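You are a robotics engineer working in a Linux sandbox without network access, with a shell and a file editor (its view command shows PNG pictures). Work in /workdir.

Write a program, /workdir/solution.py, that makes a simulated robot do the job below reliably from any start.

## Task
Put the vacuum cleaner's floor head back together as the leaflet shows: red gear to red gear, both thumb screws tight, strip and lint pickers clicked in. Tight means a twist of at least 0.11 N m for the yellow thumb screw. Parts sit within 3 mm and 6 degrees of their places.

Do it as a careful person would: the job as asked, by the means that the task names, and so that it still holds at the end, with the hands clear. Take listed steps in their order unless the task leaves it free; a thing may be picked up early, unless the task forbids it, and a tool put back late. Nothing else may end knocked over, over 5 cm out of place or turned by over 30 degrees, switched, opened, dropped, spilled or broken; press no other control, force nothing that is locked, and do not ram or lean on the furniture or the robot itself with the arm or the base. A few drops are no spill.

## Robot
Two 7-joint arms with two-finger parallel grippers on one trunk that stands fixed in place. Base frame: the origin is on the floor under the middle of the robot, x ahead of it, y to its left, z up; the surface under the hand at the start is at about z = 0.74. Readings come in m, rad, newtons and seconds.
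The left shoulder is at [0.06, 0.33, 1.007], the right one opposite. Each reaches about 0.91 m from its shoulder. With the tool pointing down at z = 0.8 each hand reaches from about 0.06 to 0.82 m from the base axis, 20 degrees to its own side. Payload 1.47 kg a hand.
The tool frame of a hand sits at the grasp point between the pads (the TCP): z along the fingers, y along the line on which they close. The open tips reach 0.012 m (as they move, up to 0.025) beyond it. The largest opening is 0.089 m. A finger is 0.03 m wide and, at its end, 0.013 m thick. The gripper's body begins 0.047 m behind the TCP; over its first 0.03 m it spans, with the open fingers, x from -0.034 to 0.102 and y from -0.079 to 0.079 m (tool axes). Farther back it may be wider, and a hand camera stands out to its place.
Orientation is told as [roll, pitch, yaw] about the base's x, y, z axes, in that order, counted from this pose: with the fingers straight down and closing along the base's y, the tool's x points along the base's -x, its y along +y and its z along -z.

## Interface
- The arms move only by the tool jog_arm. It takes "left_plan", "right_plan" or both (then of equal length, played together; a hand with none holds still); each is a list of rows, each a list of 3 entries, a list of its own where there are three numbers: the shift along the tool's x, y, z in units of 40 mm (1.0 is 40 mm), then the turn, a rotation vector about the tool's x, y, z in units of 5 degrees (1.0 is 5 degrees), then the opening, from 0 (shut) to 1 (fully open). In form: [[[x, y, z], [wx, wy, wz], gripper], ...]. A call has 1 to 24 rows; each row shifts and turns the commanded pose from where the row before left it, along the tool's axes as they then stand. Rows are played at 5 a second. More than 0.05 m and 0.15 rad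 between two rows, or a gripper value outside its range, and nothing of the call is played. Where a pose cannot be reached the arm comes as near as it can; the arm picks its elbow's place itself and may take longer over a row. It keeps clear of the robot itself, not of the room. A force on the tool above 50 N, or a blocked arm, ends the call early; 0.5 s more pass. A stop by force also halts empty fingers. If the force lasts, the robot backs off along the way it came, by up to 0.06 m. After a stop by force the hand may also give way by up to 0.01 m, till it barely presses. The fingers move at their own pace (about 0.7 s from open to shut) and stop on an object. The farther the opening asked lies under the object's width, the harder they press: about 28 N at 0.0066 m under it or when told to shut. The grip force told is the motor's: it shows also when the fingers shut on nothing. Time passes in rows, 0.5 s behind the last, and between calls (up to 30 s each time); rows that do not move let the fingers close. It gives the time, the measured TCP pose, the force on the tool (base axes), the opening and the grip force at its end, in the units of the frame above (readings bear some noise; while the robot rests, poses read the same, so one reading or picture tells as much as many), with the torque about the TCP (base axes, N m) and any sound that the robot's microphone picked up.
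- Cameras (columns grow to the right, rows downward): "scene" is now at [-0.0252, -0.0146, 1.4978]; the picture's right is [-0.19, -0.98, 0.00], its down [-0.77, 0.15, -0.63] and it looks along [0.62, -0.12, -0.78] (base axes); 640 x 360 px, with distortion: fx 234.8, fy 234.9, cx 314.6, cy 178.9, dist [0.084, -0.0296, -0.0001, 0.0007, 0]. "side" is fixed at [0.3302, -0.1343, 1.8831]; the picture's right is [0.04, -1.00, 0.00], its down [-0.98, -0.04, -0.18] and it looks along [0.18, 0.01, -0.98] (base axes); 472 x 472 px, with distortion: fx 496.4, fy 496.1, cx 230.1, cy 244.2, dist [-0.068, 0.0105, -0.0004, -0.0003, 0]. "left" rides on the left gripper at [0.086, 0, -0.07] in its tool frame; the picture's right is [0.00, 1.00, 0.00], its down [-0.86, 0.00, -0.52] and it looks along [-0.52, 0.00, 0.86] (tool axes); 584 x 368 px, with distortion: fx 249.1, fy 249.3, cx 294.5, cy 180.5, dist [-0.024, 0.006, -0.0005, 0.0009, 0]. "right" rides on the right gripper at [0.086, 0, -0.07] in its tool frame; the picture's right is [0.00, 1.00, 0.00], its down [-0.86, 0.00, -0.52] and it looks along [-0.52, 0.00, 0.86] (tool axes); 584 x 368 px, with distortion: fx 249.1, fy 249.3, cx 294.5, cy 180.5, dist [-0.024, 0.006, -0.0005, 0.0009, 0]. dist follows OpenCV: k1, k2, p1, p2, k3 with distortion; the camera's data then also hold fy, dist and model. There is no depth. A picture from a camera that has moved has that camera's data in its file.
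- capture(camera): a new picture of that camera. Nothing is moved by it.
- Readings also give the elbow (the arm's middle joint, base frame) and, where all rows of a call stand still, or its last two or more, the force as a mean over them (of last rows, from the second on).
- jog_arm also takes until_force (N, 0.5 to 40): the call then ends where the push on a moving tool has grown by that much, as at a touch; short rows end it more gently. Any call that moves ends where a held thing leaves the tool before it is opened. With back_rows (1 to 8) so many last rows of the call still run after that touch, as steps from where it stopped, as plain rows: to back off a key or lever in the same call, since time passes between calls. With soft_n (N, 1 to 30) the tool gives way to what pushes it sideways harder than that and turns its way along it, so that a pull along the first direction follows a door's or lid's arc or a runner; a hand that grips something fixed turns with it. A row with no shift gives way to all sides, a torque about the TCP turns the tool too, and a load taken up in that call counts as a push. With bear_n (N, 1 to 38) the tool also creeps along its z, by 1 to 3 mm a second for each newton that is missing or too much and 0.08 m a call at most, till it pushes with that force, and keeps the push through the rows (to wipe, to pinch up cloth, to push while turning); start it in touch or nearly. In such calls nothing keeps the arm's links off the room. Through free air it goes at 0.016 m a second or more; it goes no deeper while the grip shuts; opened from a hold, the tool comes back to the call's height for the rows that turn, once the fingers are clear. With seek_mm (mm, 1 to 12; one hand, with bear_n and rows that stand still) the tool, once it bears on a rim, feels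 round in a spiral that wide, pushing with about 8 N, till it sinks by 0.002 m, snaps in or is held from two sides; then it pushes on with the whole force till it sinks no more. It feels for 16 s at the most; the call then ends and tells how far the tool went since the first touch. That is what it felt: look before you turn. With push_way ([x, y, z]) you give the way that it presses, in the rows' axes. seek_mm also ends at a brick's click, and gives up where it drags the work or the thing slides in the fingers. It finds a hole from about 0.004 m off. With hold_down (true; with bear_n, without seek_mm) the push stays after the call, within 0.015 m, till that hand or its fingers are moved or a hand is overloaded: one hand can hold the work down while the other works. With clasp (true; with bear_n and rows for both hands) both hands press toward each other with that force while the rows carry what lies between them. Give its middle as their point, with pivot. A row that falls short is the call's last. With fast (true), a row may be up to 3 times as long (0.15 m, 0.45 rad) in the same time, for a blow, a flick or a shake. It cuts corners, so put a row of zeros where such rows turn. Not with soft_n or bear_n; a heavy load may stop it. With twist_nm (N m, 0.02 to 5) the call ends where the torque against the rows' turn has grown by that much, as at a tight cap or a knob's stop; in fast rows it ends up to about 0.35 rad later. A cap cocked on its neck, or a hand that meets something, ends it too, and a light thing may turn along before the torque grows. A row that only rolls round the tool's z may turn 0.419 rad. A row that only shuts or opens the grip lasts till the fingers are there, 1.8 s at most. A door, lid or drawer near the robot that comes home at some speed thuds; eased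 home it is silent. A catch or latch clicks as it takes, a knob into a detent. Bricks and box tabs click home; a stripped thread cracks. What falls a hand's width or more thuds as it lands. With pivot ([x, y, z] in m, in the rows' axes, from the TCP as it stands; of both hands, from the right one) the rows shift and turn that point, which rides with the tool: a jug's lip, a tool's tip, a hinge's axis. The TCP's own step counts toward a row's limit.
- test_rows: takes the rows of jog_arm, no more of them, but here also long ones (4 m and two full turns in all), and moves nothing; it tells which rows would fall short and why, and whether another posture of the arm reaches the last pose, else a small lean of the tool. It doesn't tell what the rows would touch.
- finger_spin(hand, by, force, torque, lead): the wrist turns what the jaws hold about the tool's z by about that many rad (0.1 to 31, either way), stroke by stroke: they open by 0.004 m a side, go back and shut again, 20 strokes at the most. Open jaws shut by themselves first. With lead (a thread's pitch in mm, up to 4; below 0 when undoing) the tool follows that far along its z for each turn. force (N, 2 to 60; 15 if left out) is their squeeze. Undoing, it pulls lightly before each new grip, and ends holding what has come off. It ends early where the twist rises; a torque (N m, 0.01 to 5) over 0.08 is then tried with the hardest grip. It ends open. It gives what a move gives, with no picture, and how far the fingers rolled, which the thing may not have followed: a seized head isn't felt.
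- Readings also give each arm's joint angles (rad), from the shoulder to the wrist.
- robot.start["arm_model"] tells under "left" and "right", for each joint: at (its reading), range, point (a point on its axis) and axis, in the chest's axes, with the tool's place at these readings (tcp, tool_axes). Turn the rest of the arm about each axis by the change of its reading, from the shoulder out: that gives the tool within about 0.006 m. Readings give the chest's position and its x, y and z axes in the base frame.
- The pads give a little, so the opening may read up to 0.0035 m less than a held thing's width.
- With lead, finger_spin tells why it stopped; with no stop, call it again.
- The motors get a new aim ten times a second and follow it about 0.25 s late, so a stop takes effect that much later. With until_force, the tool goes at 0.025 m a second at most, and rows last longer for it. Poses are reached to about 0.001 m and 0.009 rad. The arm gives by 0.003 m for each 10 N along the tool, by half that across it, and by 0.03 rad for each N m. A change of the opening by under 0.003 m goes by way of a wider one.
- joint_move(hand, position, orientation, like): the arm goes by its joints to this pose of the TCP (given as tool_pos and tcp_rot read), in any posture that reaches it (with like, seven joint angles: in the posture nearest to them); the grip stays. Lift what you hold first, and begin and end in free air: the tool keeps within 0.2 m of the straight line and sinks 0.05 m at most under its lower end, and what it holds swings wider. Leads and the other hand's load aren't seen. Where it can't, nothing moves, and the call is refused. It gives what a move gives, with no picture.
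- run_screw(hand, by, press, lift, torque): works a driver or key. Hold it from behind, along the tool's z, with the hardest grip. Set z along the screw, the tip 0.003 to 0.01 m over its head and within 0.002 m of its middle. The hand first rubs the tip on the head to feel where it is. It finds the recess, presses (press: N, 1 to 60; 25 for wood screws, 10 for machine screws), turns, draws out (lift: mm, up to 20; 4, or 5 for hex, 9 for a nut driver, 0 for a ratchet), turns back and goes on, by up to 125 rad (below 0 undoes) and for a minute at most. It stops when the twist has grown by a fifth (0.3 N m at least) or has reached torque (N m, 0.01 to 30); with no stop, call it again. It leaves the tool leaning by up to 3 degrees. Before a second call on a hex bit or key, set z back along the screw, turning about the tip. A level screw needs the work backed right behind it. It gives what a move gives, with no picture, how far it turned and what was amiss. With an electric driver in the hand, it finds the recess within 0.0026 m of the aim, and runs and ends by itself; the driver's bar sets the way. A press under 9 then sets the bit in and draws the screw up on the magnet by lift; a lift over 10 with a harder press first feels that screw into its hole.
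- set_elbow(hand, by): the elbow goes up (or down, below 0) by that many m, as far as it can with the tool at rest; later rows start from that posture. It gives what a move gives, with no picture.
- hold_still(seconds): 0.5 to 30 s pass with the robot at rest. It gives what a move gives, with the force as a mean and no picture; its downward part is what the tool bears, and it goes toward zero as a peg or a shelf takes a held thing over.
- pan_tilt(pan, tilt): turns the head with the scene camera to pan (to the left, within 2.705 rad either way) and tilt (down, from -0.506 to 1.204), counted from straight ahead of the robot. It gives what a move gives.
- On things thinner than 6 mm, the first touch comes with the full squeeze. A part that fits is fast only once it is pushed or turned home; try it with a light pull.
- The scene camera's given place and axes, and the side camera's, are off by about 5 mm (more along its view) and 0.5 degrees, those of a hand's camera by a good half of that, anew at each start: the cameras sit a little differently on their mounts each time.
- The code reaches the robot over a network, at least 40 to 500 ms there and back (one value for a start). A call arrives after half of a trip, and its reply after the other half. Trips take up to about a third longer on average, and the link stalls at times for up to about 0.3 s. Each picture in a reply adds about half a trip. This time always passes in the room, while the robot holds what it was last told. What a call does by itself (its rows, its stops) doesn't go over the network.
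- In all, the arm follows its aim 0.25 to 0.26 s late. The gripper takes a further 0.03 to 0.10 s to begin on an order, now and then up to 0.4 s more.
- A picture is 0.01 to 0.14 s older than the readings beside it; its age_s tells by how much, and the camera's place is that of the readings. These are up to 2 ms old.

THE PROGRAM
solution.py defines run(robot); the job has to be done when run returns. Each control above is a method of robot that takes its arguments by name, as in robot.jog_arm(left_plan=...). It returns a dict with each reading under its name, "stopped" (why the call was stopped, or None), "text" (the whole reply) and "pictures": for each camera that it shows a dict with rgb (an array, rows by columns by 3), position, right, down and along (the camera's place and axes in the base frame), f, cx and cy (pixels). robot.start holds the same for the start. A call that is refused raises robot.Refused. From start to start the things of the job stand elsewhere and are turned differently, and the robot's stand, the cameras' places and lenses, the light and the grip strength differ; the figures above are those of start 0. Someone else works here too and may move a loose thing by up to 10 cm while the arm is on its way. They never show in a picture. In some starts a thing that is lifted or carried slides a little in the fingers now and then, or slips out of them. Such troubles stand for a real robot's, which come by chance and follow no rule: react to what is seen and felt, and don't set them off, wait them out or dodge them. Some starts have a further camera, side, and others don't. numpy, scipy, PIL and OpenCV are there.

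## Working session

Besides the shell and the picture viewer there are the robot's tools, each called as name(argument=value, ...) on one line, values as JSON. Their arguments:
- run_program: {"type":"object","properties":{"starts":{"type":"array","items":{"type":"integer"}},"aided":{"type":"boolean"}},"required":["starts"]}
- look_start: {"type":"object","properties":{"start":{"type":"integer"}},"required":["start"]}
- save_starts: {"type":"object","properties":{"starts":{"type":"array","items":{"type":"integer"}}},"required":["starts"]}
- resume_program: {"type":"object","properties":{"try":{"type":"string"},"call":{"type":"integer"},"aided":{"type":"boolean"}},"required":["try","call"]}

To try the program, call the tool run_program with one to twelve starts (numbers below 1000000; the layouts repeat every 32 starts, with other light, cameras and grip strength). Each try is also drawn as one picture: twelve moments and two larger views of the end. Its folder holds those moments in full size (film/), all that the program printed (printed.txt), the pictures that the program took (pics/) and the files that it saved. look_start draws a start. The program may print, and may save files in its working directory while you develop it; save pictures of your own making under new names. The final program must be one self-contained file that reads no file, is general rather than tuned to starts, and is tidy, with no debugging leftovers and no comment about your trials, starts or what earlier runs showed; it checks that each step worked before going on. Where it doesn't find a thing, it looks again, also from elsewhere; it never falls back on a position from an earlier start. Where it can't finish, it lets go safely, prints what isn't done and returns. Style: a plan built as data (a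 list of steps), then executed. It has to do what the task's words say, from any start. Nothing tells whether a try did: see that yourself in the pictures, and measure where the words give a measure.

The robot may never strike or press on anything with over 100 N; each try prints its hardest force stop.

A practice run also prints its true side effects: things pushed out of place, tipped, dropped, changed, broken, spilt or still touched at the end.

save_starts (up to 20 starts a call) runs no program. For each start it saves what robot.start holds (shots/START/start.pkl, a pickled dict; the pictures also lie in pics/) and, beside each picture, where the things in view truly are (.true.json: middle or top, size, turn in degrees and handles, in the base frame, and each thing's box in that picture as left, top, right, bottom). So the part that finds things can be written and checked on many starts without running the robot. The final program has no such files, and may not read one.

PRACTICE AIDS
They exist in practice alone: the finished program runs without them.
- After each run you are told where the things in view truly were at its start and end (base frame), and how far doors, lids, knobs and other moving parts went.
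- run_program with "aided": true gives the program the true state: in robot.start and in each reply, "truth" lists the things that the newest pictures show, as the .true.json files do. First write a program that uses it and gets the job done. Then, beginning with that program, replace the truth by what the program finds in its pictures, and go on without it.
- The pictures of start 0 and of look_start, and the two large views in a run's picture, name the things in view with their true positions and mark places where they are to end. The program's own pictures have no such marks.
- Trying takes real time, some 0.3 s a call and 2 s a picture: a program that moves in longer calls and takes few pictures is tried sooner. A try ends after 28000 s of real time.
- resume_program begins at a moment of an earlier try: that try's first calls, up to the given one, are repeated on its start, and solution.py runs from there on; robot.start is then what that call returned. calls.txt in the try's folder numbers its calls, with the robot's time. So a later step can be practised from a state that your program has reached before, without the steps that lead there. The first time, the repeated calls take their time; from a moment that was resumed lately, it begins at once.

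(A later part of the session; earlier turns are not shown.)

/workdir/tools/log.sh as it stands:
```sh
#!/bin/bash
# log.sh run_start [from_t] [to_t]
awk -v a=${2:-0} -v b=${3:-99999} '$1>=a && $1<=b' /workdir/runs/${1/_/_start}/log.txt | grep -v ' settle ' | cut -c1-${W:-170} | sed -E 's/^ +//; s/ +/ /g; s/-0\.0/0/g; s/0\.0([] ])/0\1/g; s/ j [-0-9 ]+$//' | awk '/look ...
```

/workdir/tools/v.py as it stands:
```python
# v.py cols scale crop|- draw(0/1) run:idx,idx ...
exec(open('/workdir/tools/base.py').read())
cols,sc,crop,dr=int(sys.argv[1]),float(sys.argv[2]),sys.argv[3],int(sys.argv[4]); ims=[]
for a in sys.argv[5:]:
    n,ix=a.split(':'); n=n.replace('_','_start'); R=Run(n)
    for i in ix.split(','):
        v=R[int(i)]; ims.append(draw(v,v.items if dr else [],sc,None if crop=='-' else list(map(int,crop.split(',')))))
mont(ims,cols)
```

```bash
cd /workdir; tools/log.sh 018_12 | tail -n +40 | head -90; ls runs/018_start12 runs/018_start12/film
```

```text
#18l 193.5 confirm bearing block [1.3 -0.5 0][0 0 -1.0] 0.41
201.6 shut [-0.1 -0.4 0.9][0 -0.1 0.1] F [-0.1 -0.2 0] w 24.3 
#19l 202.6 memorise [-1.9 -0.3 1.7][0.1 -0.8 0.1]
204.4 carry lean 0 stop 7.0
#20l 208.2 follow [-1.5 -0.1 1.5][-0.1 0.2 0.1] score 0.62 gain 07 of 0.73
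208.2 housing [1.1 -0.8 0][0 0 -0.2] 0.67
#21l 212.5 follow [-0.5 0 0.5][0 0.7 0.1] score 0.57 gain 02 of 0.74
212.5 housing [0.1 0.3 0][0 0 0] 0.58
214.8 hover [-0.2 -0.2 16.2][0 0.2 0.1] F [-0.4 -0.2 0.1] w 24.0 
216.7 touch [0.1 -0.5 4.6][0 0.2 0.2] F [-0.4 0.9 0.1] w 24.0 
#22l 221.6 housing [-0.1 -0.1 0][0 0 0] 0.64
221.6 SEATED bearing block [0.3 -0.1 0.6][0.2 0 0.2] 0.64
221.6 ===== roller into the blocks, red gear to red gear
221.6 TAKE brush roller left cost 0.5 lean 0 [655.3 -33.3 770][0 0 -83.3]
#23l 232.1 confirm brush roller [-0.1 0.9 0][0 0 0.2] 0.53
241.2 shut [0.4 0.2 -0.1][-0.1 -0.2 0] F [-0.3 0.3 0.3] w 29.6 
#24l 242.3 memorise [-0.4 -0.2 -0.9][0 -1.0 -0.3]
244.1 carry lean 0 stop 0.0
#25l 253.4 follow [0.9 -0.2 -3.0][0 1.4 0.2] score 0.59 gain 0.05 of 0.47
253.4 housing [-0.4 0 0][0 0 0.2] 0.66
#26l 257.7 follow [0.9 -0.2 -2.9][0 1.3 0.2] score 0.56 gain 0.03 of 0.47
257.7 housing [-0.3 0.5 0][0 0 0] 0.59
261.7 hover [0.4 0.4 16.0][0.1 0.2 0] F [-0.2 0.4 -0.2] w 29.6 
264.2 touch [0.4 -0.2 -0.4][0 0.1 -0.1] F [0.2 0 0] w 29.6 
#27l 269.1 housing [0.6 -0.4 0][0 0 0] 0.66
269.1 SEATED brush roller [0.7 -0.1 3.1][0.2 0 0.4] 0.53
269.1 ===== wheels into their forks
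269.1 TAKE wheel left cost 0.8 lean 0 [499.7 239.6 768.0][0 0 -84.9]
#28l 276.1 confirm wheel [0.2 -0.7 0][0 0 4.7] 0.27
276.1 PRINT the wheel is not where it was
#29l 283.9 confirm wheel holder [-0.2 -0.8 0][0 0 0] 0.49
283.9 spot wheel [492.3 308.0 768.0][0 0 -84.4] 0.39
283.9 spot wheel [498.8 238.5 768.0][0 0 -84.7] 0.38
283.9 spot wheel [500 239.0 764.7][0 0 95.6] 0.38
#30l 291.6 confirm wheel holder [0.8 -0.3 0][0 0 -0.1] 0.40
291.6 spot wheel [499.7 238.2 768.0][0 0 -85.2] 0.31
291.6 spot wheel [493.3 307.9 768.0][0 0 -84.6] 0.25
291.6 spot wheel [502.3 237.8 764.7][0 0 97.4] 0.31
#31l 298.9 confirm wheel holder [-1.6 0.1 0][0 0 0.1] 0.51
298.9 spot wheel [498.1 238.4 768.0][0 0 -84.3] 0.74
298.9 spot wheel [491.5 308.1 768.0][0 0 -83.9] 0.00
298.9 TAKE wheel left cost 0.8 lean 0 [498.1 238.4 768.0][0 0 -84.3]
#32l 307.6 confirm wheel [1.7 1.1 0][0 0 -2.0] 0.32
307.6 PRINT the wheel is not where it was
#33l 315.5 confirm wheel holder [1.0 0.4 0][0 0 0] 0.50
315.5 spot wheel [499.0 238.6 768.0][0 0 -84.8] 0.42
315.5 spot wheel [492.4 308.3 768.0][0 0 -84.7] 0.36
315.5 spot wheel [500.5 239.2 764.7][0 0 95.1] 0.41
#34l 321.9 confirm wheel holder [0.3 -0.3 0][0 0 -0.1] 0.39
321.9 spot wheel [499.4 238.4 768.0][0 0 -85.1] 0.29
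321.9 spot wheel [492.8 308.0 768.0][0 0 -84.7] 0.28
321.9 spot wheel [501.8 238.0 764.7][0 0 97.2] 0.31
#35l 329.2 confirm wheel holder [-1.1 -0.2 0][0 0 0] 0.52
329.2 spot wheel [498.3 238.2 768.0][0 0 -84.3] 0.72
329.2 spot wheel [491.8 307.9 768.0][0 0 -84.2] 0.41
329.2 TAKE wheel left cost 0.8 lean 0 [498.3 238.2 768.0][0 0 -84.3]
#36l 338.0 confirm wheel [1.4 0.8 0][0 0 3.6] 0.26
338.0 PRINT the wheel is not where it was
#37l 346.1 confirm wheel holder [0.9 0.4 0][0 0 0.1] 0.49
346.1 spot wheel [499.2 238.5 768.0][0 0 -84.5] 0.42
346.1 spot wheel [492.6 308.0 768.0][0 0 -84.6] 0.38
346.1 spot wheel [500.5 239.1 764.7][0 0 95.5] 0.42
#38l 353.3 confirm wheel holder [0.1 -0.3 0][0 0 -0.2] 0.40
353.3 spot wheel [499.4 238.4 768.0][0 0 -85.4] 0.31
353.3 spot wheel [492.6 308.0 768.0][0 0 -84.4] 0.27
353.3 spot wheel [501.7 238.0 764.7][0 0 96.9] 0.33
#39l 360.4 confirm wheel holder [-1.0 -0.2 0][0 0 0] 0.51
360.4 spot wheel [498.2 238.1 768.0][0 0 -84.2] 0.74
360.4 spot wheel [491.8 307.9 768.0][0 0 -84.3] 0.42
360.4 TAKE wheel left cost 0.8 lean 0 [498.2 238.1 768.0][0 0 -84.2]
#40l 369.8 confirm wheel [1.7 1.8 0][0 0 -3.3] 0.31
369.8 PRINT the wheel is not where it was
#41l 378.6 confirm wheel holder [0.6 0.3 0][0 0 0.1] 0.48
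378.6 spot wheel [498.8 238.3 768.0][0 0 -84.9] 0.42
378.6 spot wheel [492.4 307.9 768.0][0 0 -84.5] 0.38
378.6 spot wheel [500.2 238.8 764.7][0 0 94.9] 0.42
#42l 385.2 confirm wheel holder [0.6 -0.5 0][0 0 -0.1] 0.39
385.2 spot wheel [501.0 238.1 768.0][0 0 -84.3] 0.34
385.2 spot wheel [492.9 307.6 768.0][0 0 -84.6] 0.27
385.2 spot wheel [501.9 237.6 764.7][0 0 96.8] 0.32
#43l 392.3 confirm wheel holder [-1.4 0.4 0][0 0 0] 0.51
392.3 spot wheel [498.1 238.3 768.0][0 0 -84.3] 0.74
392.3 spot wheel [491.7 308.2 768.0][0 0 -84.1] 0.42
392.3 TAKE wheel left cost 0.8 lean 0 [491.0 308.8 768.0][0 0 -83.8]
#44l 402.1 confirm wheel [2.2 -0.3 0][0 0 5.1] 0.29
402.1 PRINT the wheel is not where it was
#45l 410.7 confirm wheel holder [1.4 0.4 0][0 0 0] 0.46
410.7 spot wheel [493.0 308.3 768.0][0 0 -84.9] 0.47
410.7 spot wheel [498.7 238.7 768.0][0 0 -84.6] 0.00
410.7 TAKE wheel left cost 0.8 lean 0 [493.0 308.3 768.0][0 0 -84.9]
runs/018_start12:
calls.txt
film
film.png
log.txt
looks.pkl
pics
printed.txt
solution.py

runs/018_start12/film:
00_0s.png
01_29s.png
02_49s.png
03_77s.png
04_96s.png
05_144s.png
06_170s.png
07_213s.png
08_254s.png
09_314s.png
10_375s.png
11_463s.png
```

```bash
cd /workdir; for s in 0 5 8 9 10 11 13; do echo "== $s"; tools/log.sh 018_$s | grep -E 'DROPPED|PRINT|TAKE|heard: [^s]|SEATED [^t]' | cut -c1-150; done
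```

```text
== 0
131.8 TAKE bearing block left cost 0.5 lean 0 [541.1 271.9 740][0 0 41.8]
208.4 SEATED bearing block [0.2 0.2 -0.1][-0.3 0 0] 0.84
208.4 TAKE bearing block right cost 1.3 lean 0 [435.5 83.1 740][0 0 114.0]
263.0 SEATED bearing block [-0.3 0.3 -0.1][-0.3 -0.1 0] 0.82
263.0 TAKE brush roller right cost 1.9 lean 10 [770.4 -133.7 770][0 0 -93.0]
306.5 SEATED brush roller [0.3 0.1 0.5][-0.2 0 0.1] 0.42
306.5 TAKE wheel left cost 0.6 lean 0 [697.8 82.9 768.0][0 0 -89.2]
378.3 SEATED wheel [0.1 1.0 0.5][-0.3 0 -0.1] 0.55
378.3 TAKE wheel left cost 1.8 lean 0 [698.8 153.6 768.0][0 0 -89.6]
417.9 SEATED wheel [-0.2 -0.1 1.0][0.1 0 -0.1] 0.59
417.9 TAKE sole plate right cost 0.5 lean 0 [591.3 -523.3 740][0 0 -165.3]
468.6 SEATED sole plate [0 0 0.3][0 0 0] 0.75
468.6 TAKE thumb screw left cost 0 lean 0 [597.9 238.5 740][0 0 0]
519.4 TAKE thumb screw left cost 5.8 lean 10 [763.0 102.1 740][0 0 0]
990.8 TAKE rubber strip right cost 0 lean 0 [718.8 -131.2 745.0][0 0 -93.0]
1035.9 SEATED rubber strip [-0.4 -0.2 19.0][0 -0.1 -0.2] 0.68
1035.9 TAKE lint picker right cost 0.1 lean 0 [500.1 102.7 740][0 0 150.3]
1071.9 heard: pop
1076.7 SEATED lint picker [0.2 -0.1 0.8][0.1 0 0.4] 0.81
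1076.7 TAKE lint picker left cost 0.3 lean 0 [563.9 174.6 740][0 0 147.7]
1124.4 SEATED lint picker [-0.1 -0.2 -0.1][0.2 0 -0.2] 0.77
1124.4 PRINT The floor head is together.
== 5
86.6 TAKE bearing block right cost 1.4 lean 0 [463.0 199.2 740][0 0 -14.4]
157.0 SEATED bearing block [-0.3 0.2 1.0][-0.3 -0.2 -0.1] 0.80
157.0 TAKE bearing block left cost 3.7 lean 10 [770.6 162.7 740][0 0 155.9]
199.9 SEATED bearing block [0.5 -0.1 1.3][0.1 0.4 0.1] 0.80
199.9 TAKE brush roller right cost 2.0 lean 10 [761.2 -130.7 770][0 0 -96.2]
226.6 PRINT the right hand was held up on its way: stopped in row 1 (right hand): the held thing left the tool; the commanded pose is now the measured
226.6 DROPPED brush roller [753.7 -172.2 814.5][-115.2 129.1 -11.3]
238.6 TAKE brush roller right cost 2.2 lean 10 [762.0 -128.9 770][0 0 -96.3]
280.7 SEATED brush roller [-0.2 0.1 1.2][-0.2 0 -0.1] 0.38
280.7 TAKE wheel left cost 0.7 lean 0 [639.8 156.9 768.0][0 0 -95.2]
324.1 SEATED wheel [0 0.7 0.9][-0.4 -0.1 0] 0.48
324.1 TAKE wheel right cost 1.7 lean 10 [633.2 87.4 768.0][0 0 -94.7]
371.2 SEATED wheel [0.2 -0.7 0.4][0.2 0 0] 0.43
371.2 TAKE sole plate right cost 0.5 lean 0 [615.2 -496.9 740][0 0 -150.2]
401.0 PRINT the housing is not to be seen
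422.5 TAKE sole plate right cost 0.8 lean 0 [604.4 -421.6 740][0 0 23.6]
462.1 SEATED sole plate [0.2 -0.1 1.0][-0.1 0 0] 0.63
462.1 TAKE thumb screw left cost 0.1 lean 0 [585.2 253.6 740][0 0 0]
508.8 TAKE thumb screw right cost 0.2 lean 0 [530.9 -61.9 766.6][0 0 -81.3]
553.5 TAKE thumb screw left cost 0 lean 0 [540 260.9 740][0 0 0]
1028.5 TAKE rubber strip right cost 0.6 lean 0 [709.8 -125.2 745.0][0 0 -96.2]
1049.2 PRINT the right hand was held up on its way: stopped in row 1 (right hand): the held thing left the tool; the commanded pose is now the measure
1049.2 DROPPED rubber strip [713.1 -102.4 805.7][-133.8 -120.3 0.1]
1054.3 TAKE rubber strip right cost 0.8 lean 0 [714.7 -123.9 745.0][0 0 -96.0]
1092.7 SEATED rubber strip [-0.2 -0.1 11.5][0 0 -0.1] 0.70
1092.7 TAKE lint picker left cost 0.1 lean 0 [705.1 179.4 740][0 0 80.1]
1117.3 PRINT the fingers did not close well on the lint picker
1117.3 TAKE lint picker left cost 0 lean 0 [706.0 178.1 740][0 0 78.0]
1121.0 PRINT the lint picker is not where it was
1126.8 TAKE lint picker right cost 0.2 lean 0 [474.7 135.6 740][0 0 48.7]
1168.0 SEATED lint picker [0.2 0.1 1.2][0.1 0.1 0.1] 0.74
1168.0 TAKE lint picker left cost 7.3 lean 10 [735.2 87.5 740][0 0 79.1]
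1207.5 SEATED lint picker [0.3 0.1 3.0][-0.1 0.2 0.3] 0.72
1207.5 PRINT The floor head is together.
== 8
114.7 TAKE bearing block right cost 1.4 lean 0 [474.9 213.9 740][0 0 -18.4]
191.3 SEATED bearing block [-0.2 0.1 0.1][-0.2 -0.2 0.1] 0.82
191.3 TAKE bearing block left cost 11.5 lean 30 [809.9 55.2 740][0 0 51.1]
239.2 TAKE bearing block right cost 0.5 lean 0 [656.6 -29.7 740][0 0 -89.3]
288.1 SEATED bearing block [-0.1 0.1 0.1][-0.2 0 0.1] 0.84
288.1 TAKE brush roller right cost 2.0 lean 20 [781.9 -126.7 770][0 0 -90.4]
322.2 SEATED brush roller [0.3 -0.3 0.7][0.5 0 0] 0.52
322.2 TAKE wheel left cost 0.7 lean 0 [644.0 113.3 768.0][0 0 -107.6]
363.9 SEATED wheel [0.1 -0.5 -0.4][0.1 0 -0.1] 0.50
363.9 TAKE wheel left cost 2.5 lean 0 [665.3 179.7 768.0][0 0 -108.6]
382.2 PRINT the left hand was held up on its way: stopped in row 1 (left hand): the held thing left the tool; the commanded pose is now the measured o
382.2 DROPPED wheel [666.7 181.6 824.9][177.3 -30.8 0.4]
389.6 TAKE wheel left cost 2.9 lean 0 [664.9 180.7 768.0][0 0 -108.2]
428.3 SEATED wheel [-0.2 0.4 1.1][-0.3 0 0] 0.61
428.3 TAKE sole plate right cost 0.3 lean 0 [609.1 -463.5 740][0 0 -48.5]
466.1 SEATED sole plate [0.1 0 0.6][0 0 0] 0.71
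466.1 TAKE thumb screw right cost 0 lean 0 [506.1 25.1 740][0 0 0]
502.8 TAKE thumb screw left cost 2.3 lean 0 [741.1 138.5 740][0 0 0]
965.6 TAKE rubber strip right cost 1.0 lean 0 [729.7 -126.9 745.0][0 0 -90.7]
1007.4 SEATED rubber strip [-0.3 0.1 14.3][0 -0.1 -0.1] 0.79
1007.4 TAKE lint picker left cost 0.1 lean 0 [455.2 53.3 740][0 0 50.7]
1050.6 SEATED lint picker [0.1 -0.1 0.4][0.1 0 0.4] 0.80
1050.6 TAKE lint picker right cost 0.2 lean 0 [649.7 23.8 740][0 0 162.2]
1086.9 SEATED lint picker [0.2 0 0.6][0.2 0 0.3] 0.90
1086.9 PRINT The floor head is together.
== 9
100.5 TAKE bearing block left cost 0.8 lean 0 [645.6 210.8 740][0 0 117.7]
167.7 SEATED bearing block [-0.4 0.2 -0.6][-0.2 -0.2 -0.1] 0.75
167.7 TAKE bearing block right cost 1.4 lean 0 [544.5 141.1 740][0 0 71.2]
221.2 SEATED bearing block [-0.1 0.1 0.1][-0.2 0 -0.1] 0.78
221.2 TAKE brush roller right cost 0 lean 0 [657.4 -169.1 770][0 0 -85.3]
227.4 PRINT the brush roller is not where it was
234.6 TAKE brush roller right cost 0.3 lean 0 [657.4 -168.8 770][0 0 -85.3]
274.9 SEATED brush roller [0.1 0.6 -1.7][0 0 0.1] 0.44
274.9 TAKE wheel left cost 0.6 lean 0 [531.6 3.7 768.0][0 0 -86.4]
323.8 SEATED wheel [0 -0.4 0.7][0 0 0.2] 0.66
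323.8 TAKE wheel right cost 0.8 lean 0 [527.1 73.5 768.0][0 0 -86.9]
356.9 heard: thud, thud
356.9 PRINT the right hand was held up on its way: stopped in row 12 (right hand): the held thing left the tool; the commanded pose is now the measure
356.9 DROPPED wheel [507.4 -52.7 876.3][88.2 156.8 0.5]
450.3 PRINT no wheel is to be found
450.3 PRINT Not done: wheels into their forks; sole plate onto the housing; thumb screws in and tight; strip clicked into its channel; lint pickers cl
== 10
99.7 TAKE bearing block left cost 0.5 lean 0 [538.2 225.3 740][0 0 20.5]
168.6 SEATED bearing block [0.1 0.1 -0.1][-0.2 0.1 0.1] 0.82
168.6 TAKE bearing block right cost 1.5 lean 0 [378.8 46.5 740][0 0 21.4]
222.0 SEATED bearing block [-0.6 0.2 0.7][-0.3 -0.3 0] 0.81
222.0 TAKE brush roller right cost 0 lean 0 [724.8 -292.6 770][0 0 -86.6]
260.7 SEATED brush roller [0.3 0 7.1][-0.5 0 0.2] 0.38
260.7 TAKE wheel right cost 0.7 lean 0 [523.6 86.2 768.0][0 0 -96.9]
329.8 SEATED wheel [-0.1 0.8 7.5][-0.2 0 -0.1] 0.56
329.8 TAKE wheel right cost 0.3 lean 0 [516.0 16.7 768.0][0 0 -95.4]
369.0 SEATED wheel [0.1 -0.2 0.8][0 0 0.3] 0.59
369.0 TAKE sole plate right cost 0.4 lean 0 [600.8 -529.1 740][0 0 -0.6]
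414.0 PRINT the housing is not to be seen
438.0 TAKE sole plate right cost 0.4 lean 0 [502.5 -519.9 740][0 0 -163.3]
476.1 PRINT the housing is not to be seen
501.6 TAKE sole plate right cost 0.4 lean 0 [502.5 -519.9 740][0 0 -163.5]
540.1 PRINT the housing is not to be seen
564.7 TAKE sole plate right cost 0.4 lean 0 [502.5 -519.9 740][0 0 -163.7]
603.8 PRINT the housing is not to be seen
629.4 TAKE sole plate right cost 0.4 lean 0 [502.5 -519.9 740][0 0 -163.4]
670 PRINT the housing is not to be seen
693.9 TAKE sole plate right cost 0.4 lean 0 [502.5 -519.9 740][0 0 -163.3]
732.7 PRINT the housing is not to be seen
759.0 PRINT Not done: sole plate onto the housing; thumb screws in and tight; strip clicked into its channel; lint pickers clicked into their pockets
== 11
90 TAKE bearing block left cost 0.7 lean 0 [699.2 193.8 740][0 0 120.6]
156.2 SEATED bearing block [0.1 0.2 -0.1][-0.2 0 -0.1] 0.69
156.2 TAKE bearing block left cost 7.9 lean 20 [794.8 44.8 740][0 0 152.8]
195.4 TAKE bearing block right cost 1.5 lean 0 [590.5 -9.9 740][0 0 -4.1]
234.0 SEATED bearing block [-0.3 0 0][0.1 -0.2 0.1] 0.85
234.0 TAKE brush roller right cost 1.0 lean 10 [769.3 -182.7 770][0 0 -85.6]
268.4 SEATED brush roller [0.3 0.1 -1.6][-0.1 0 -0.3] 0.33
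268.4 TAKE wheel left cost 0.9 lean 0 [700.3 100.2 768.0][0 0 -87.9]
290.8 PRINT the left hand was held up on its way: stopped in row 7 (left hand): the held thing left the tool; the commanded pose is now the measured o
290.8 DROPPED wheel [645.2 5.7 876.7][-1.9 -179.9 0.4]
305.1 TAKE wheel left cost 0.9 lean 0 [698.8 100.2 768.0][0 0 -88.8]
333.2 SEATED wheel [0 0.3 0.8][0 0 -0.2] 0.54
333.2 TAKE wheel right cost 2.6 lean 10 [703.1 30.7 768.0][0 0 -87.7]
375.6 SEATED wheel [-0.2 -0.7 -0.1][0.2 0 0.1] 0.67
375.6 TAKE sole plate right cost 1.0 lean 0 [646.9 -525.6 740][0 0 120.9]
416.3 SEATED sole plate [0 0 0.4][0 0 0] 0.74
416.3 TAKE thumb screw right cost 0 lean 0 [537.1 130.9 740][0 0 0]
452.5 TAKE thumb screw left cost 6.3 lean 20 [809.0 118.1 740][0 0 0]
892.5 TAKE rubber strip right cost 0.1 lean 0 [718.5 -187.0 745.0][0 0 -85.4]
922.4 SEATED rubber strip [0 0.1 -8.7][0 0 0.1] 0.71
922.4 TAKE lint picker right cost 0.2 lean 0 [509.9 -1.2 740][0 0 153.9]
950.9 SEATED lint picker [0.1 -0.1 1.6][-0.1 0 0] 0.72
950.9 TAKE lint picker right cost 0.3 lean 0 [551.9 43.2 740][0 0 23.9]
981.4 SEATED lint picker [0.3 0 1.6][0 0 0] 0.86
981.4 PRINT The floor head is together.
== 13
151.8 TAKE bearing block left cost 0.7 lean 0 [679.1 205.6 740][0 0 51.9]
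190.4 SEATED bearing block [-0.1 -0.2 0.6][0.3 -0.1 0.1] 0.71
190.4 TAKE bearing block right cost 11.4 lean 30 [828.3 -44.2 740][0 0 -2.2]
233.8 TAKE bearing block right cost 1.3 lean 0 [640.8 -131.3 740][0 0 -97.1]
267.1 SEATED bearing block [0.2 0.2 -0.1][-0.2 0.1 0] 0.74
267.1 TAKE brush roller right cost 1.0 lean 10 [753.6 -180.3 770][0 0 -92.3]
303.0 SEATED brush roller [0.5 0.3 -1.2][0 0 0.1] 0.44
303.0 TAKE wheel left cost 0.7 lean 0 [653.3 95.6 768.0][0 0 -111.5]
344.0 SEATED wheel [0.2 0.5 0.4][-0.3 0 0] 0.46
344.0 TAKE wheel right cost 0.7 lean 0 [627.7 30.8 768.0][0 0 -111.2]
393.7 SEATED wheel [-0.1 0.3 0][-0.1 0 0] 0.54
393.7 TAKE sole plate right cost 1.3 lean 0 [575.4 -524.2 740][0 0 -16.1]
431.0 SEATED sole plate [0 0 -0.5][-0.1 -0.3 0] 0.71
431.0 TAKE thumb screw right cost 0 lean 0 [456.6 149.5 740][0 0 0]
450.8 PRINT the right hand was held up on its way: stopped in row 13 (right hand): the held thing left the tool; the commanded pose is now the measure
450.8 DROPPED thumb screw [515.2 -183.2 864.2][-117.1 136.1 -0.3]
494.6 PRINT no thumb screw is to be found
494.6 PRINT Not done: thumb screws in and tight; strip clicked into its channel; lint pickers clicked into their pockets
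```

```bash
cd /workdir; export OMP_NUM_THREADS=1 OPENBLAS_NUM_THREADS=1; tools/log.sh 018_10 222 440; python3 tools/v.py 2 1.6 - 1 018_12:28,29,31,32
```

```text
#21r 222.0 housing [1.3 0.3 0][0 0 0.8] 0.50
222.0 SEATED bearing block [-0.6 0.2 0.7][-0.3 -0.3 0] 0.81
222.0 ===== roller into the blocks, red gear to red gear
222.0 TAKE brush roller right cost 0 lean 0 [724.8 -292.6 770][0 0 -86.6]
#22r 228.0 confirm brush roller [-0.3 0.4 0][0 0 0] 0.51
234.6 shut [0.2 -0.5 0.2][-0.3 0.1 0] F [0 0.3 0] w 29.6 
#23r 235.7 memorise [-0.6 0.1 -0.8][0 -0.4 -0.1]
237.7 carry lean 0 stop 0.0
#24r 242.2 follow [0.3 0 -1.2][0 -0.2 0.1] score 0.66 gain -0.11 of 0.57
242.2 housing [0.1 0.7 0][0 0 -0.2] 0.51
#25r 246.7 follow [0.4 0 -1.7][0 0.6 0.2] score 0.65 gain -0.14 of 0.54
246.7 housing [1.0 -0.4 0][0 0 0] 0.42
250.9 hover [0.6 -0.2 15.8][-0.3 -0.1 -0.2] F [0.1 0.4 -1.9] w 29.6 
253.4 touch [0.4 -1.0 6.0][-0.4 0.1 -0.4] F [0.3 -0.2 -1.3] w 29.6 STOP
255.6 bear [1.1 -0.4 2.8][-1.0 0.2 -0.1] F [-3.2 0.2 7.4] w 29.6 
#26r 260.7 housing [-0.8 0.1 0][0 0 -0.2] 0.49
260.7 SEATED brush roller [0.3 0 7.1][-0.5 0 0.2] 0.38
260.7 ===== wheels into their forks
260.7 TAKE wheel right cost 0.7 lean 0 [523.6 86.2 768.0][0 0 -96.9]
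#27r 268.8 confirm wheel [1.0 -0.6 0][0 0 0.1] 0.50
276.7 shut [-0.1 0 -0.6][-0.1 0.1 -0.1] F [0 -0.1 0.2] w 15.6 
#28r 277.8 memorise [0.3 0.2 0.9][-0.1 0.1 -0.1]
279.8 carry lean 0 stop 0.0
#29r 287.8 follow [-1.5 -0.2 3.2][-0.1 -0.8 -0.1] score 0.52 gain -0.15 of 0.54
287.8 housing [-0.4 0.3 0][0 0 0.3] 0.55
#30r 292.4 follow [1.1 -0.3 -1.4][0 0.7 -0.1] score 0.54 gain -0.41 of 0.33
292.4 housing [-0.4 -0.4 0][0 0 0] 0.49
296.8 hover [-0.9 -0.1 20.2][0.1 -0.1 0.3] F [-0.1 -0.2 -0.7] w 15.6 
298.6 touch [-0.4 -0.9 15.0][0.1 -0.1 0.3] F [0 0.2 0.2] w 15.6 STOP
300.8 bear [0 -0.7 14.9][-0.2 -0.1 0.2] F [-4.7 -0.1 9.6] w 15.6 
307.4 bear [-6.2 1.3 7.9][0.1 -1.1 0.8] F [-1.4 0.1 7.4] w 15.6 ['the right tool went since the first touch: [0062, 0.0019, 0069]'] STOP
309.5 carry lean 0 stop 0.0
#31r 312.5 follow [-1.6 -0.2 3.4][-0.2 -0.8 0] score 0.56 gain 09 of 0.57
312.5 housing [0.9 1.2 0][0 0 0.3] 0.57
#32r 317.0 follow [1.3 -0.2 -1.8][0.1 0.7 -0.2] score 0.55 gain -0.33 of 0.37
317.0 housing [-0.2 -0.5 0][0 0 0] 0.50
321.6 hover [-0.6 0.2 20.4][-0.2 0.2 0.1] F [-0.4 0 -1.5] w 15.6 
324.6 touch [-0.4 0.6 1.0][0.2 0 0.1] F [0 0.4 0.3] w 15.6 
#33r 329.8 housing [0.2 0.5 0][0 0 -0.1] 0.50
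329.8 SEATED wheel [-0.1 0.8 7.5][-0.2 0 -0.1] 0.56
329.8 TAKE wheel right cost 0.3 lean 0 [516.0 16.7 768.0][0 0 -95.4]
#34r 336.5 confirm wheel [-1.0 -0.4 0][0 0 -2.4] 0.52
346.4 shut [0.5 -0.3 -0.2][0.3 0 -0.2] F [0.2 -0.2 0.2] w 15.9 
#35r 347.6 memorise [0.2 -0.1 -0.1][0 0 -0.1]
349.6 carry lean 0 stop 0.0
#36r 353.6 follow [-1.2 0 2.0][-0.1 -0.6 0] score 0.59 gain -0.12 of 0.68
353.6 housing [0.1 0.1 0][0 0 0.1] 0.59
#37r 358.0 follow [-1.6 0 2.2][0.1 -1.1 -0.1] score 0.56 gain -0.17 of 0.65
358.0 housing [-0.4 -0.2 0][0 0 -0.1] 0.51
360.5 hover [0.1 0 19.4][0.1 0 0.3] F [-1.4 -0.3 0.1] w 15.9 
363.7 touch [0.1 0.8 0.8][0.1 -0.1 0.3] F [1.8 0.1 0.4] w 15.8 STOP
#38r 369.0 housing [0 0 0][0 0 0.1] 0.56
369.0 SEATED wheel [0.1 -0.2 0.8][0 0 0.3] 0.59
369.0 ===== sole plate onto the housing
369.0 TAKE sole plate right cost 0.4 lean 0 [600.8 -529.1 740][0 0 -0.6]
#39r 375.6 confirm sole plate [-0.6 0 0][0 0 -0.1] 0.69
382.6 shut [-0.3 0.1 -0.7][-0.1 0 0.1] F [0.1 0.4 0.2] w 11.6 
#40r 383.7 memorise [0.1 0.1 -0.7][0 -0.2 0]
385.9 carry lean 0 stop 3.0
#41r 391.1 follow [0.1 0.1 -0.1][0 -0.1 0] score 0.72 gain 0.03 of 0.73
391.1 housing [-0.6 -4.8 0][0 0 -0.2] 0.48
#42r 395.3 follow [0.1 0.1 -0.1][0 -0.1 0] score 0.70 gain 01 of 0.68
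395.3 housing [0 0 0][0 0 0] 0.00
#43r 406.5 housing sought [23.2 -1.8 0][0 0 10.9] 0.07
#44r 414.0 housing sought [23.2 -1.8 0][0 0 10.9] 0.07
414.0 PRINT the housing is not to be seen
414.0 carry lean 0 stop 0.0
#45r 427.0 follow [0 0.2 -0.1][0 -0.1 0] score 0.70 gain 0.05 of 0.71
431.3 hover [0.3 -0.3 15.2][0.1 0 0.1] F [0.6 -0.6 -0.3] w 11.6 
434.0 touch [0.1 0 0][0.1 0.1 0.1] F [-0.2 0.3 -0.1] w 11.6 STOP
438.0 TAKE sole plate right cost 0.4 lean 0 [502.5 -519.9 740][0 0 -163.3]
```

View /workdir/view/a.png

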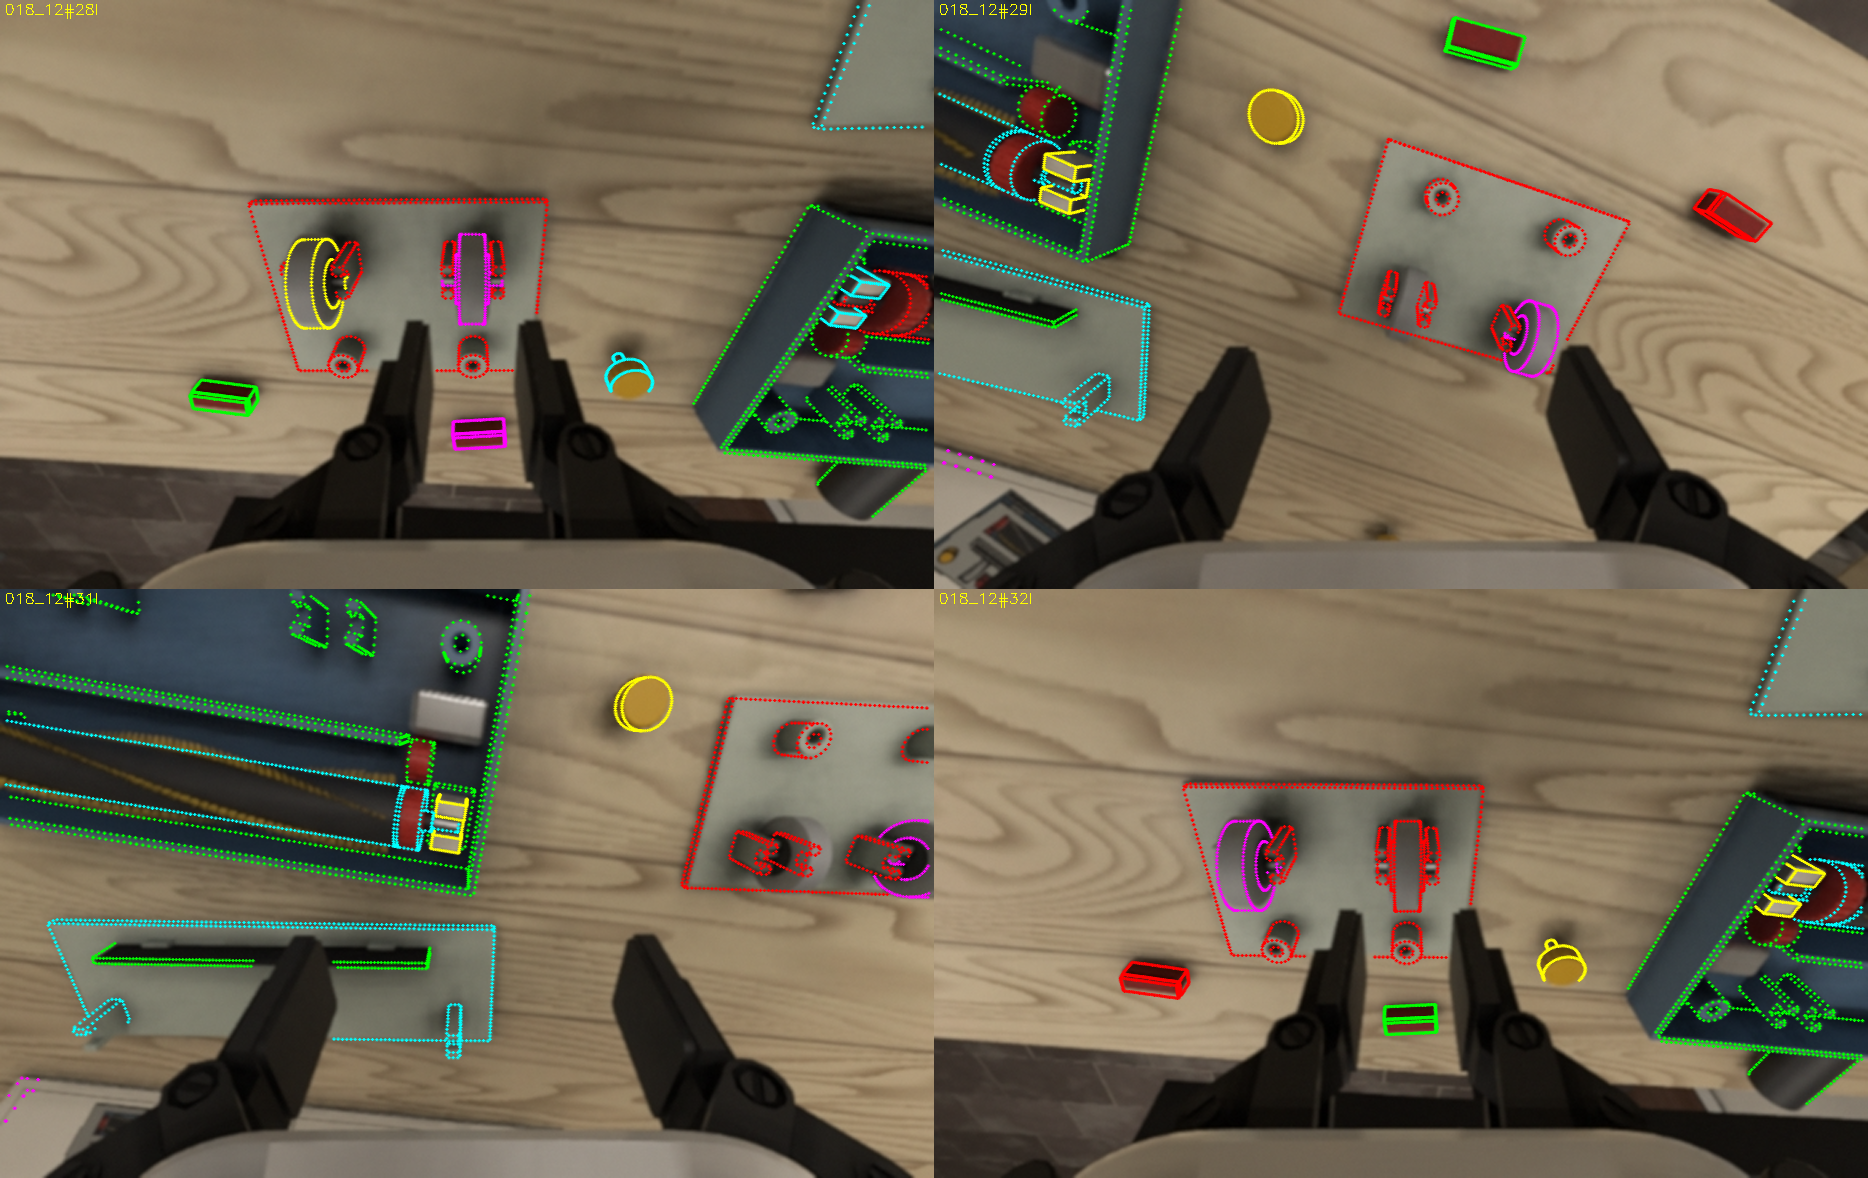

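```bash
cd /workdir; tools/log.sh 018_0 1015 1125; grep -n -B2 -A2 pop runs/018_start0/calls.txt | cut -c1-220; grep -h -o 'heard: .*' runs/01[4-8]*/log.txt | sort | uniq -c
```

```text
#66r 1015.3 follow [0.3 0 0.7][0 1.9 0] score 0.78 gain 0.00 of 0.78
1015.3 housing [0.2 -0.1 0][0 0 0.2] 0.61
#67r 1019.7 follow [0.4 0 1.2][0.1 2.0 0] score 0.74 gain 04 of 0.72
1019.7 housing [0.4 0 0][0 0 0] 0.60
1023.5 hover [0.4 0.1 12.6][0.1 -0.1 0.3] F [0.4 -0.7 -0.5] w 4.1 
1025.4 touch [0.7 -0.5 7.3][-0.1 0 0.1] F [-0.7 1.1 0.5] w 4.1 STOP
1027.8 bear [0.4 0.2 2.4][0.1 -0.1 0] F [-3.5 0.5 7.5] w 4.1 
1029.6 heard: snap
1029.6 bear [0.6 0.1 0.7][1.0 0.1 0] F [-2.9 0.4 5.9] w 4.1 ['the right tool went since the first touch: [0.0, 0.0, 001]', 'heard: snap'] STOP
#68r 1035.9 housing [-0.4 -0.7 0][0 0 0.2] 0.61
1035.9 SEATED rubber strip [-0.4 -0.2 19.0][0 -0.1 -0.2] 0.68
1035.9 ===== lint pickers clicked into their pockets
1035.9 TAKE lint picker right cost 0.1 lean 0 [500.1 102.7 740][0 0 150.3]
#69r 1042.3 confirm lint picker [0.3 -0.8 0][0 0 -0.4] 0.85
1052.9 shut [0.2 -0.4 -1.0][0.1 0.1 -0.1] F [-0.1 0.1 -0.1] w 12.0 
#70r 1054.1 memorise [-0.3 0.1 0.4][0.1 1.4 -0.1]
1056.2 carry lean 0 stop 0.0
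#71r 1060.6 follow [-2.5 0.2 3.4][0.1 -6.7 -0.3] score 0.71 gain -0.15 of 0.55
1060.6 housing [0.1 -0.2 0][0 0 0] 0.69
#72r 1065.1 follow [-1.0 0.1 1.7][0 -3.9 -0.1] score 0.71 gain -0.16 of 0.60
1065.1 housing [-0.3 0.2 0][0 0 0.1] 0.66
1066.8 hover [0.2 -0.2 8.2][0.1 0 0.3] F [0.1 0.2 0.4] w 12.0 
1068.7 touch [0.4 -0.2 1.6][0.1 0 0.3] F [-1.4 0.8 1.7] w 12.0 STOP
1070.9 heard: snap
1070.9 bear [0.8 -0.1 1.0][0 0 0.2] F [-3.9 -1.4 9.2] w 12.0 ['heard: snap'] 
1071.9 heard: pop
#73r 1076.7 housing [0.2 -0.2 0][0 0 -0.1] 0.70
1076.7 SEATED lint picker [0.2 -0.1 0.8][0.1 0 0.4] 0.81
1076.7 TAKE lint picker left cost 0.3 lean 0 [563.9 174.6 740][0 0 147.7]
#74l 1093.1 confirm lint picker [0.7 -0.9 0][0 0 0.8] 0.88
1099.4 shut [0.4 0.2 -0.1][0 0 0.1] F [0.1 0.1 0.3] w 12.0 
#75l 1100.6 memorise [-1.8 0 1.3][0.1 1.7 -0.1]
1102.7 carry lean 0 stop 0.0
#76l 1108.7 follow [-0.3 -0.1 0.4][0 0 0] score 0.81 gain 0.02 of 0.85
1108.7 housing [0.7 0.2 0][0 0 -0.2] 0.69
#77l 1113.1 follow [-0.4 -0.1 0.5][0 0 0] score 0.76 gain 04 of 0.73
1113.1 housing [-0.1 0.2 0][0 0 0] 0.71
1116.7 hover [0.2 -0.4 7.5][0 0.2 -0.1] F [0.1 -0.4 -0.4] w 12.0 
1118.8 heard: snap
1118.8 touch [-0.3 0.3 1.2][0 0.1 -0.1] F [-0.4 -1.6 -4.0] w 12.0 ['heard: snap'] STOP
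#78l 1124.4 housing [-0.2 1.5 0][0 0 0.1] 0.70
1124.4 SEATED lint picker [-0.1 -0.2 -0.1][0.2 0 -0.2] 0.77
1124.4 PRINT The floor head is together.
      1 heard: pop
     12 heard: snap
      3 heard: snap'] 
      9 heard: snap'] STOP
      1 heard: thud
      1 heard: thud, thud
```

```bash
cd /workdir; export OMP_NUM_THREADS=1 OPENBLAS_NUM_THREADS=1; tools/log.sh 018_13 440 500 | head -30; tools/log.sh 018_9 345 375 | head -20; tail -5 runs/018_start9/calls.txt | cut -c1-200
```

```text
444.6 shut [0 0 -0.3][0.3 0.1 -0.1] F [-0.1 -0.2 0] w 21.4 
#49r 445.7 memorise [-1.4 0.3 1.9][0 -0.5 0]
447.4 carry lean 0 stop 0.0
450.8 PRINT the right hand was held up on its way: stopped in row 13 (right hand): the held thing left the tool; the commanded pose is now the measured one
450.8 DROPPED thumb screw [515.2 -183.2 864.2][-117.1 136.1 -0.3]
#50r 461.2 confirm wheel holder [-1.8 -0.7 0][0 0 0.4] 0.63
461.2 spot thumb screw [597.5 116.0 746.0][0 0 -110.9] 0.00
461.2 spot thumb screw [575.7 50.8 746.0][0 0 -110.9] 0.00
461.2 spot thumb screw [435.2 -323.3 744.7][0 0 0] 0.00
#51r 465.5 confirm wheel holder [0.3 0.1 0][0 0 -0.2] 0.65
465.5 spot thumb screw [597.9 116.2 746.0][0 0 -111.1] 0.00
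465.5 spot thumb screw [576.7 52.2 746.0][0 0 -111.1] 0.00
465.5 spot thumb screw [476.7 15.7 740][0 0 0] 0.38
#52r 470.1 spot thumb screw [597.9 116.2 746.0][0 0 -111.1] 0.00
470.1 spot thumb screw [572.7 50.9 746.0][0 0 -111.1] 0.00
470.1 spot thumb screw [385.5 -260.7 740][0 0 0] 0.02
#53r 475.0 spot thumb screw [597.9 116.2 746.0][0 0 -111.1] 0.00
475.0 spot thumb screw [572.7 50.9 746.0][0 0 -111.1] 0.00
475.0 spot thumb screw [504.3 -498.5 740][0 0 0] 0.02
#54r 480.1 spot thumb screw [597.9 116.2 746.0][0 0 -111.1] 0.00
480.1 spot thumb screw [572.7 50.9 746.0][0 0 -111.1] 0.00
#55r 483.7 spot thumb screw [597.9 116.2 746.0][0 0 -111.1] 0.00
483.7 spot thumb screw [572.7 50.9 746.0][0 0 -111.1] 0.00
483.7 spot thumb screw [588.5 -75.0 744.7][0 0 0] 0.00
#56r 488.6 spot thumb screw [597.9 116.2 746.0][0 0 -111.1] 0.00
488.6 spot thumb screw [572.7 50.9 746.0][0 0 -111.1] 0.00
488.6 spot thumb screw [463.5 -61.1 744.7][0 0 0] 0.05
#57r 494.6 spot thumb screw [597.9 116.2 746.0][0 0 -111.1] 0.00
494.6 spot thumb screw [572.7 50.9 746.0][0 0 -111.1] 0.00
494.6 spot thumb screw [562.9 -318.5 740][0 0 0] 0.00
350.6 shut [0.3 0.6 -0.1][0.4 0.1 0] F [0.5 0.1 0.1] w 15.5 
#35r 351.7 memorise [0.4 0.3 -0.1][0 0.1 0]
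353.6 carry lean 0 stop 0.0
356.9 heard: thud, thud
356.9 PRINT the right hand was held up on its way: stopped in row 12 (right hand): the held thing left the tool; the commanded pose is now the measured one
356.9 DROPPED wheel [507.4 -52.7 876.3][88.2 156.8 0.5]
#36r 362.0 confirm wheel holder [-1.1 -0.7 0][0 0 0.3] 0.61
362.0 spot wheel [528.9 70 768.0][0 0 -86.0] 0.00
362.0 spot wheel [532.6 2.5 768.0][0 0 -85.8] 0.00
362.0 spot wheel [524.3 -150.1 760][0 0 -11.1] 0.13
#37r 372.4 confirm wheel holder [-0.2 -0.4 0][0 0 0.3] 0.67
372.4 spot wheel [525.7 72.9 768.0][0 0 -85.8] 0.00
372.4 spot wheel [536.1 5.3 768.0][0 0 -85.7] 0.00
292 449.2 s jog_arm
293 450.3 s jog_arm
294 450.5 s capture
295 455.0 s test_rows
296 457.8 s jog_arm
```

```bash
cd /workdir; export OMP_NUM_THREADS=1 OPENBLAS_NUM_THREADS=1; for s in 0 5 8 11 13; do tools/log.sh 018_$s | awk '/TAKE sole/{p=1} /===== thumb/{p=0} p' | grep -E 'housing|touch|bear' | tr '\n' '|' | cut -c1-700; echo; done; python3 tools/v.py 2 1.5 - 1 018_10:41,42,43,44
```

```text
450.1 housing [0.3 0.6 0][0 0 0.3] 0.80|454.7 housing [-0.4 0.5 0][0 0 0.1] 0.63|462.8 touch [0.5 -0.3 0.6][0.1 -0.1 -0.3] F [0.4 -0.4 0.1] w 11.6 STOP|#41r 468.6 housing [-0.1 -0.3 0][0 0 0] 0.74|

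389.2 housing [0 -0.5 0][0 0 -0.1] 0.69|392.6 housing [0.2 -0.9 0][0 0 0.1] 0.27|#44r 396.8 housing sought [0.2 -0.9 0][0 0 0.1] 0.27|#45r 401.0 housing sought [0.2 -0.9 0][0 0 0.1] 0.27|401.0 PRINT the housing is not to be seen|418.9 touch [-0.3 0.4 -0.1][0 -0.2 0] F [-0.8 0.1 1.4] w 11.2 STOP|445.1 housing [-0.3 2.1 0][0 0 -0.1] 0.56|448.1 housing [0 -1.0 0][0 0 0.2] 0.49|451.4 housing [0 0.1 0][0 0 0] 0.62|457.6 touch [1.5 -0.3 1.6][-0.1 0 -0.2] F [-0.1 0.1 1.4] w 11.6 STOP|#52r 462.1 housing [1.0 0.4 0][0 0 0] 0.55|

453.4 housing [-0.2 1.1 0][0 0 -0.3] 0.79|456.9 housing [0.1 0.2 0][0 0 -0.1] 0.59|461.4 touch [0.3 -1.0 0.8][0 -0.2 0.2] F [0.4 0.1 -0.1] w 11.9 STOP|#47r 466.1 housing [0.1 -0.9 0][0 0 0] 0.68|

402.0 housing [0 -0.2 0][0 0 0.2] 0.75|404.8 housing [-0.5 -0.6 0][0 0 -0.2] 0.79|408.0 housing [0.2 0 0][0 0 0] 0.78|411.8 touch [0.7 0.3 0.6][0 -0.2 -0.1] F [-1.2 -0.2 1.9] w 11.7 |#49r 416.3 housing [0.2 0.7 0][0 0 0] 0.73|

418.4 housing [0.3 -0.6 0][0 0 0] 0.67|422.2 housing [-0.2 -0.2 0][0 0 0] 0.39|426.1 touch [0.2 0.9 1.8][0 -0.1 -0.1] F [1.1 -0.3 0.5] w 11.6 |#47r 431.0 housing [-0.2 1.0 0][0 0 -0.1] 0.69|
```

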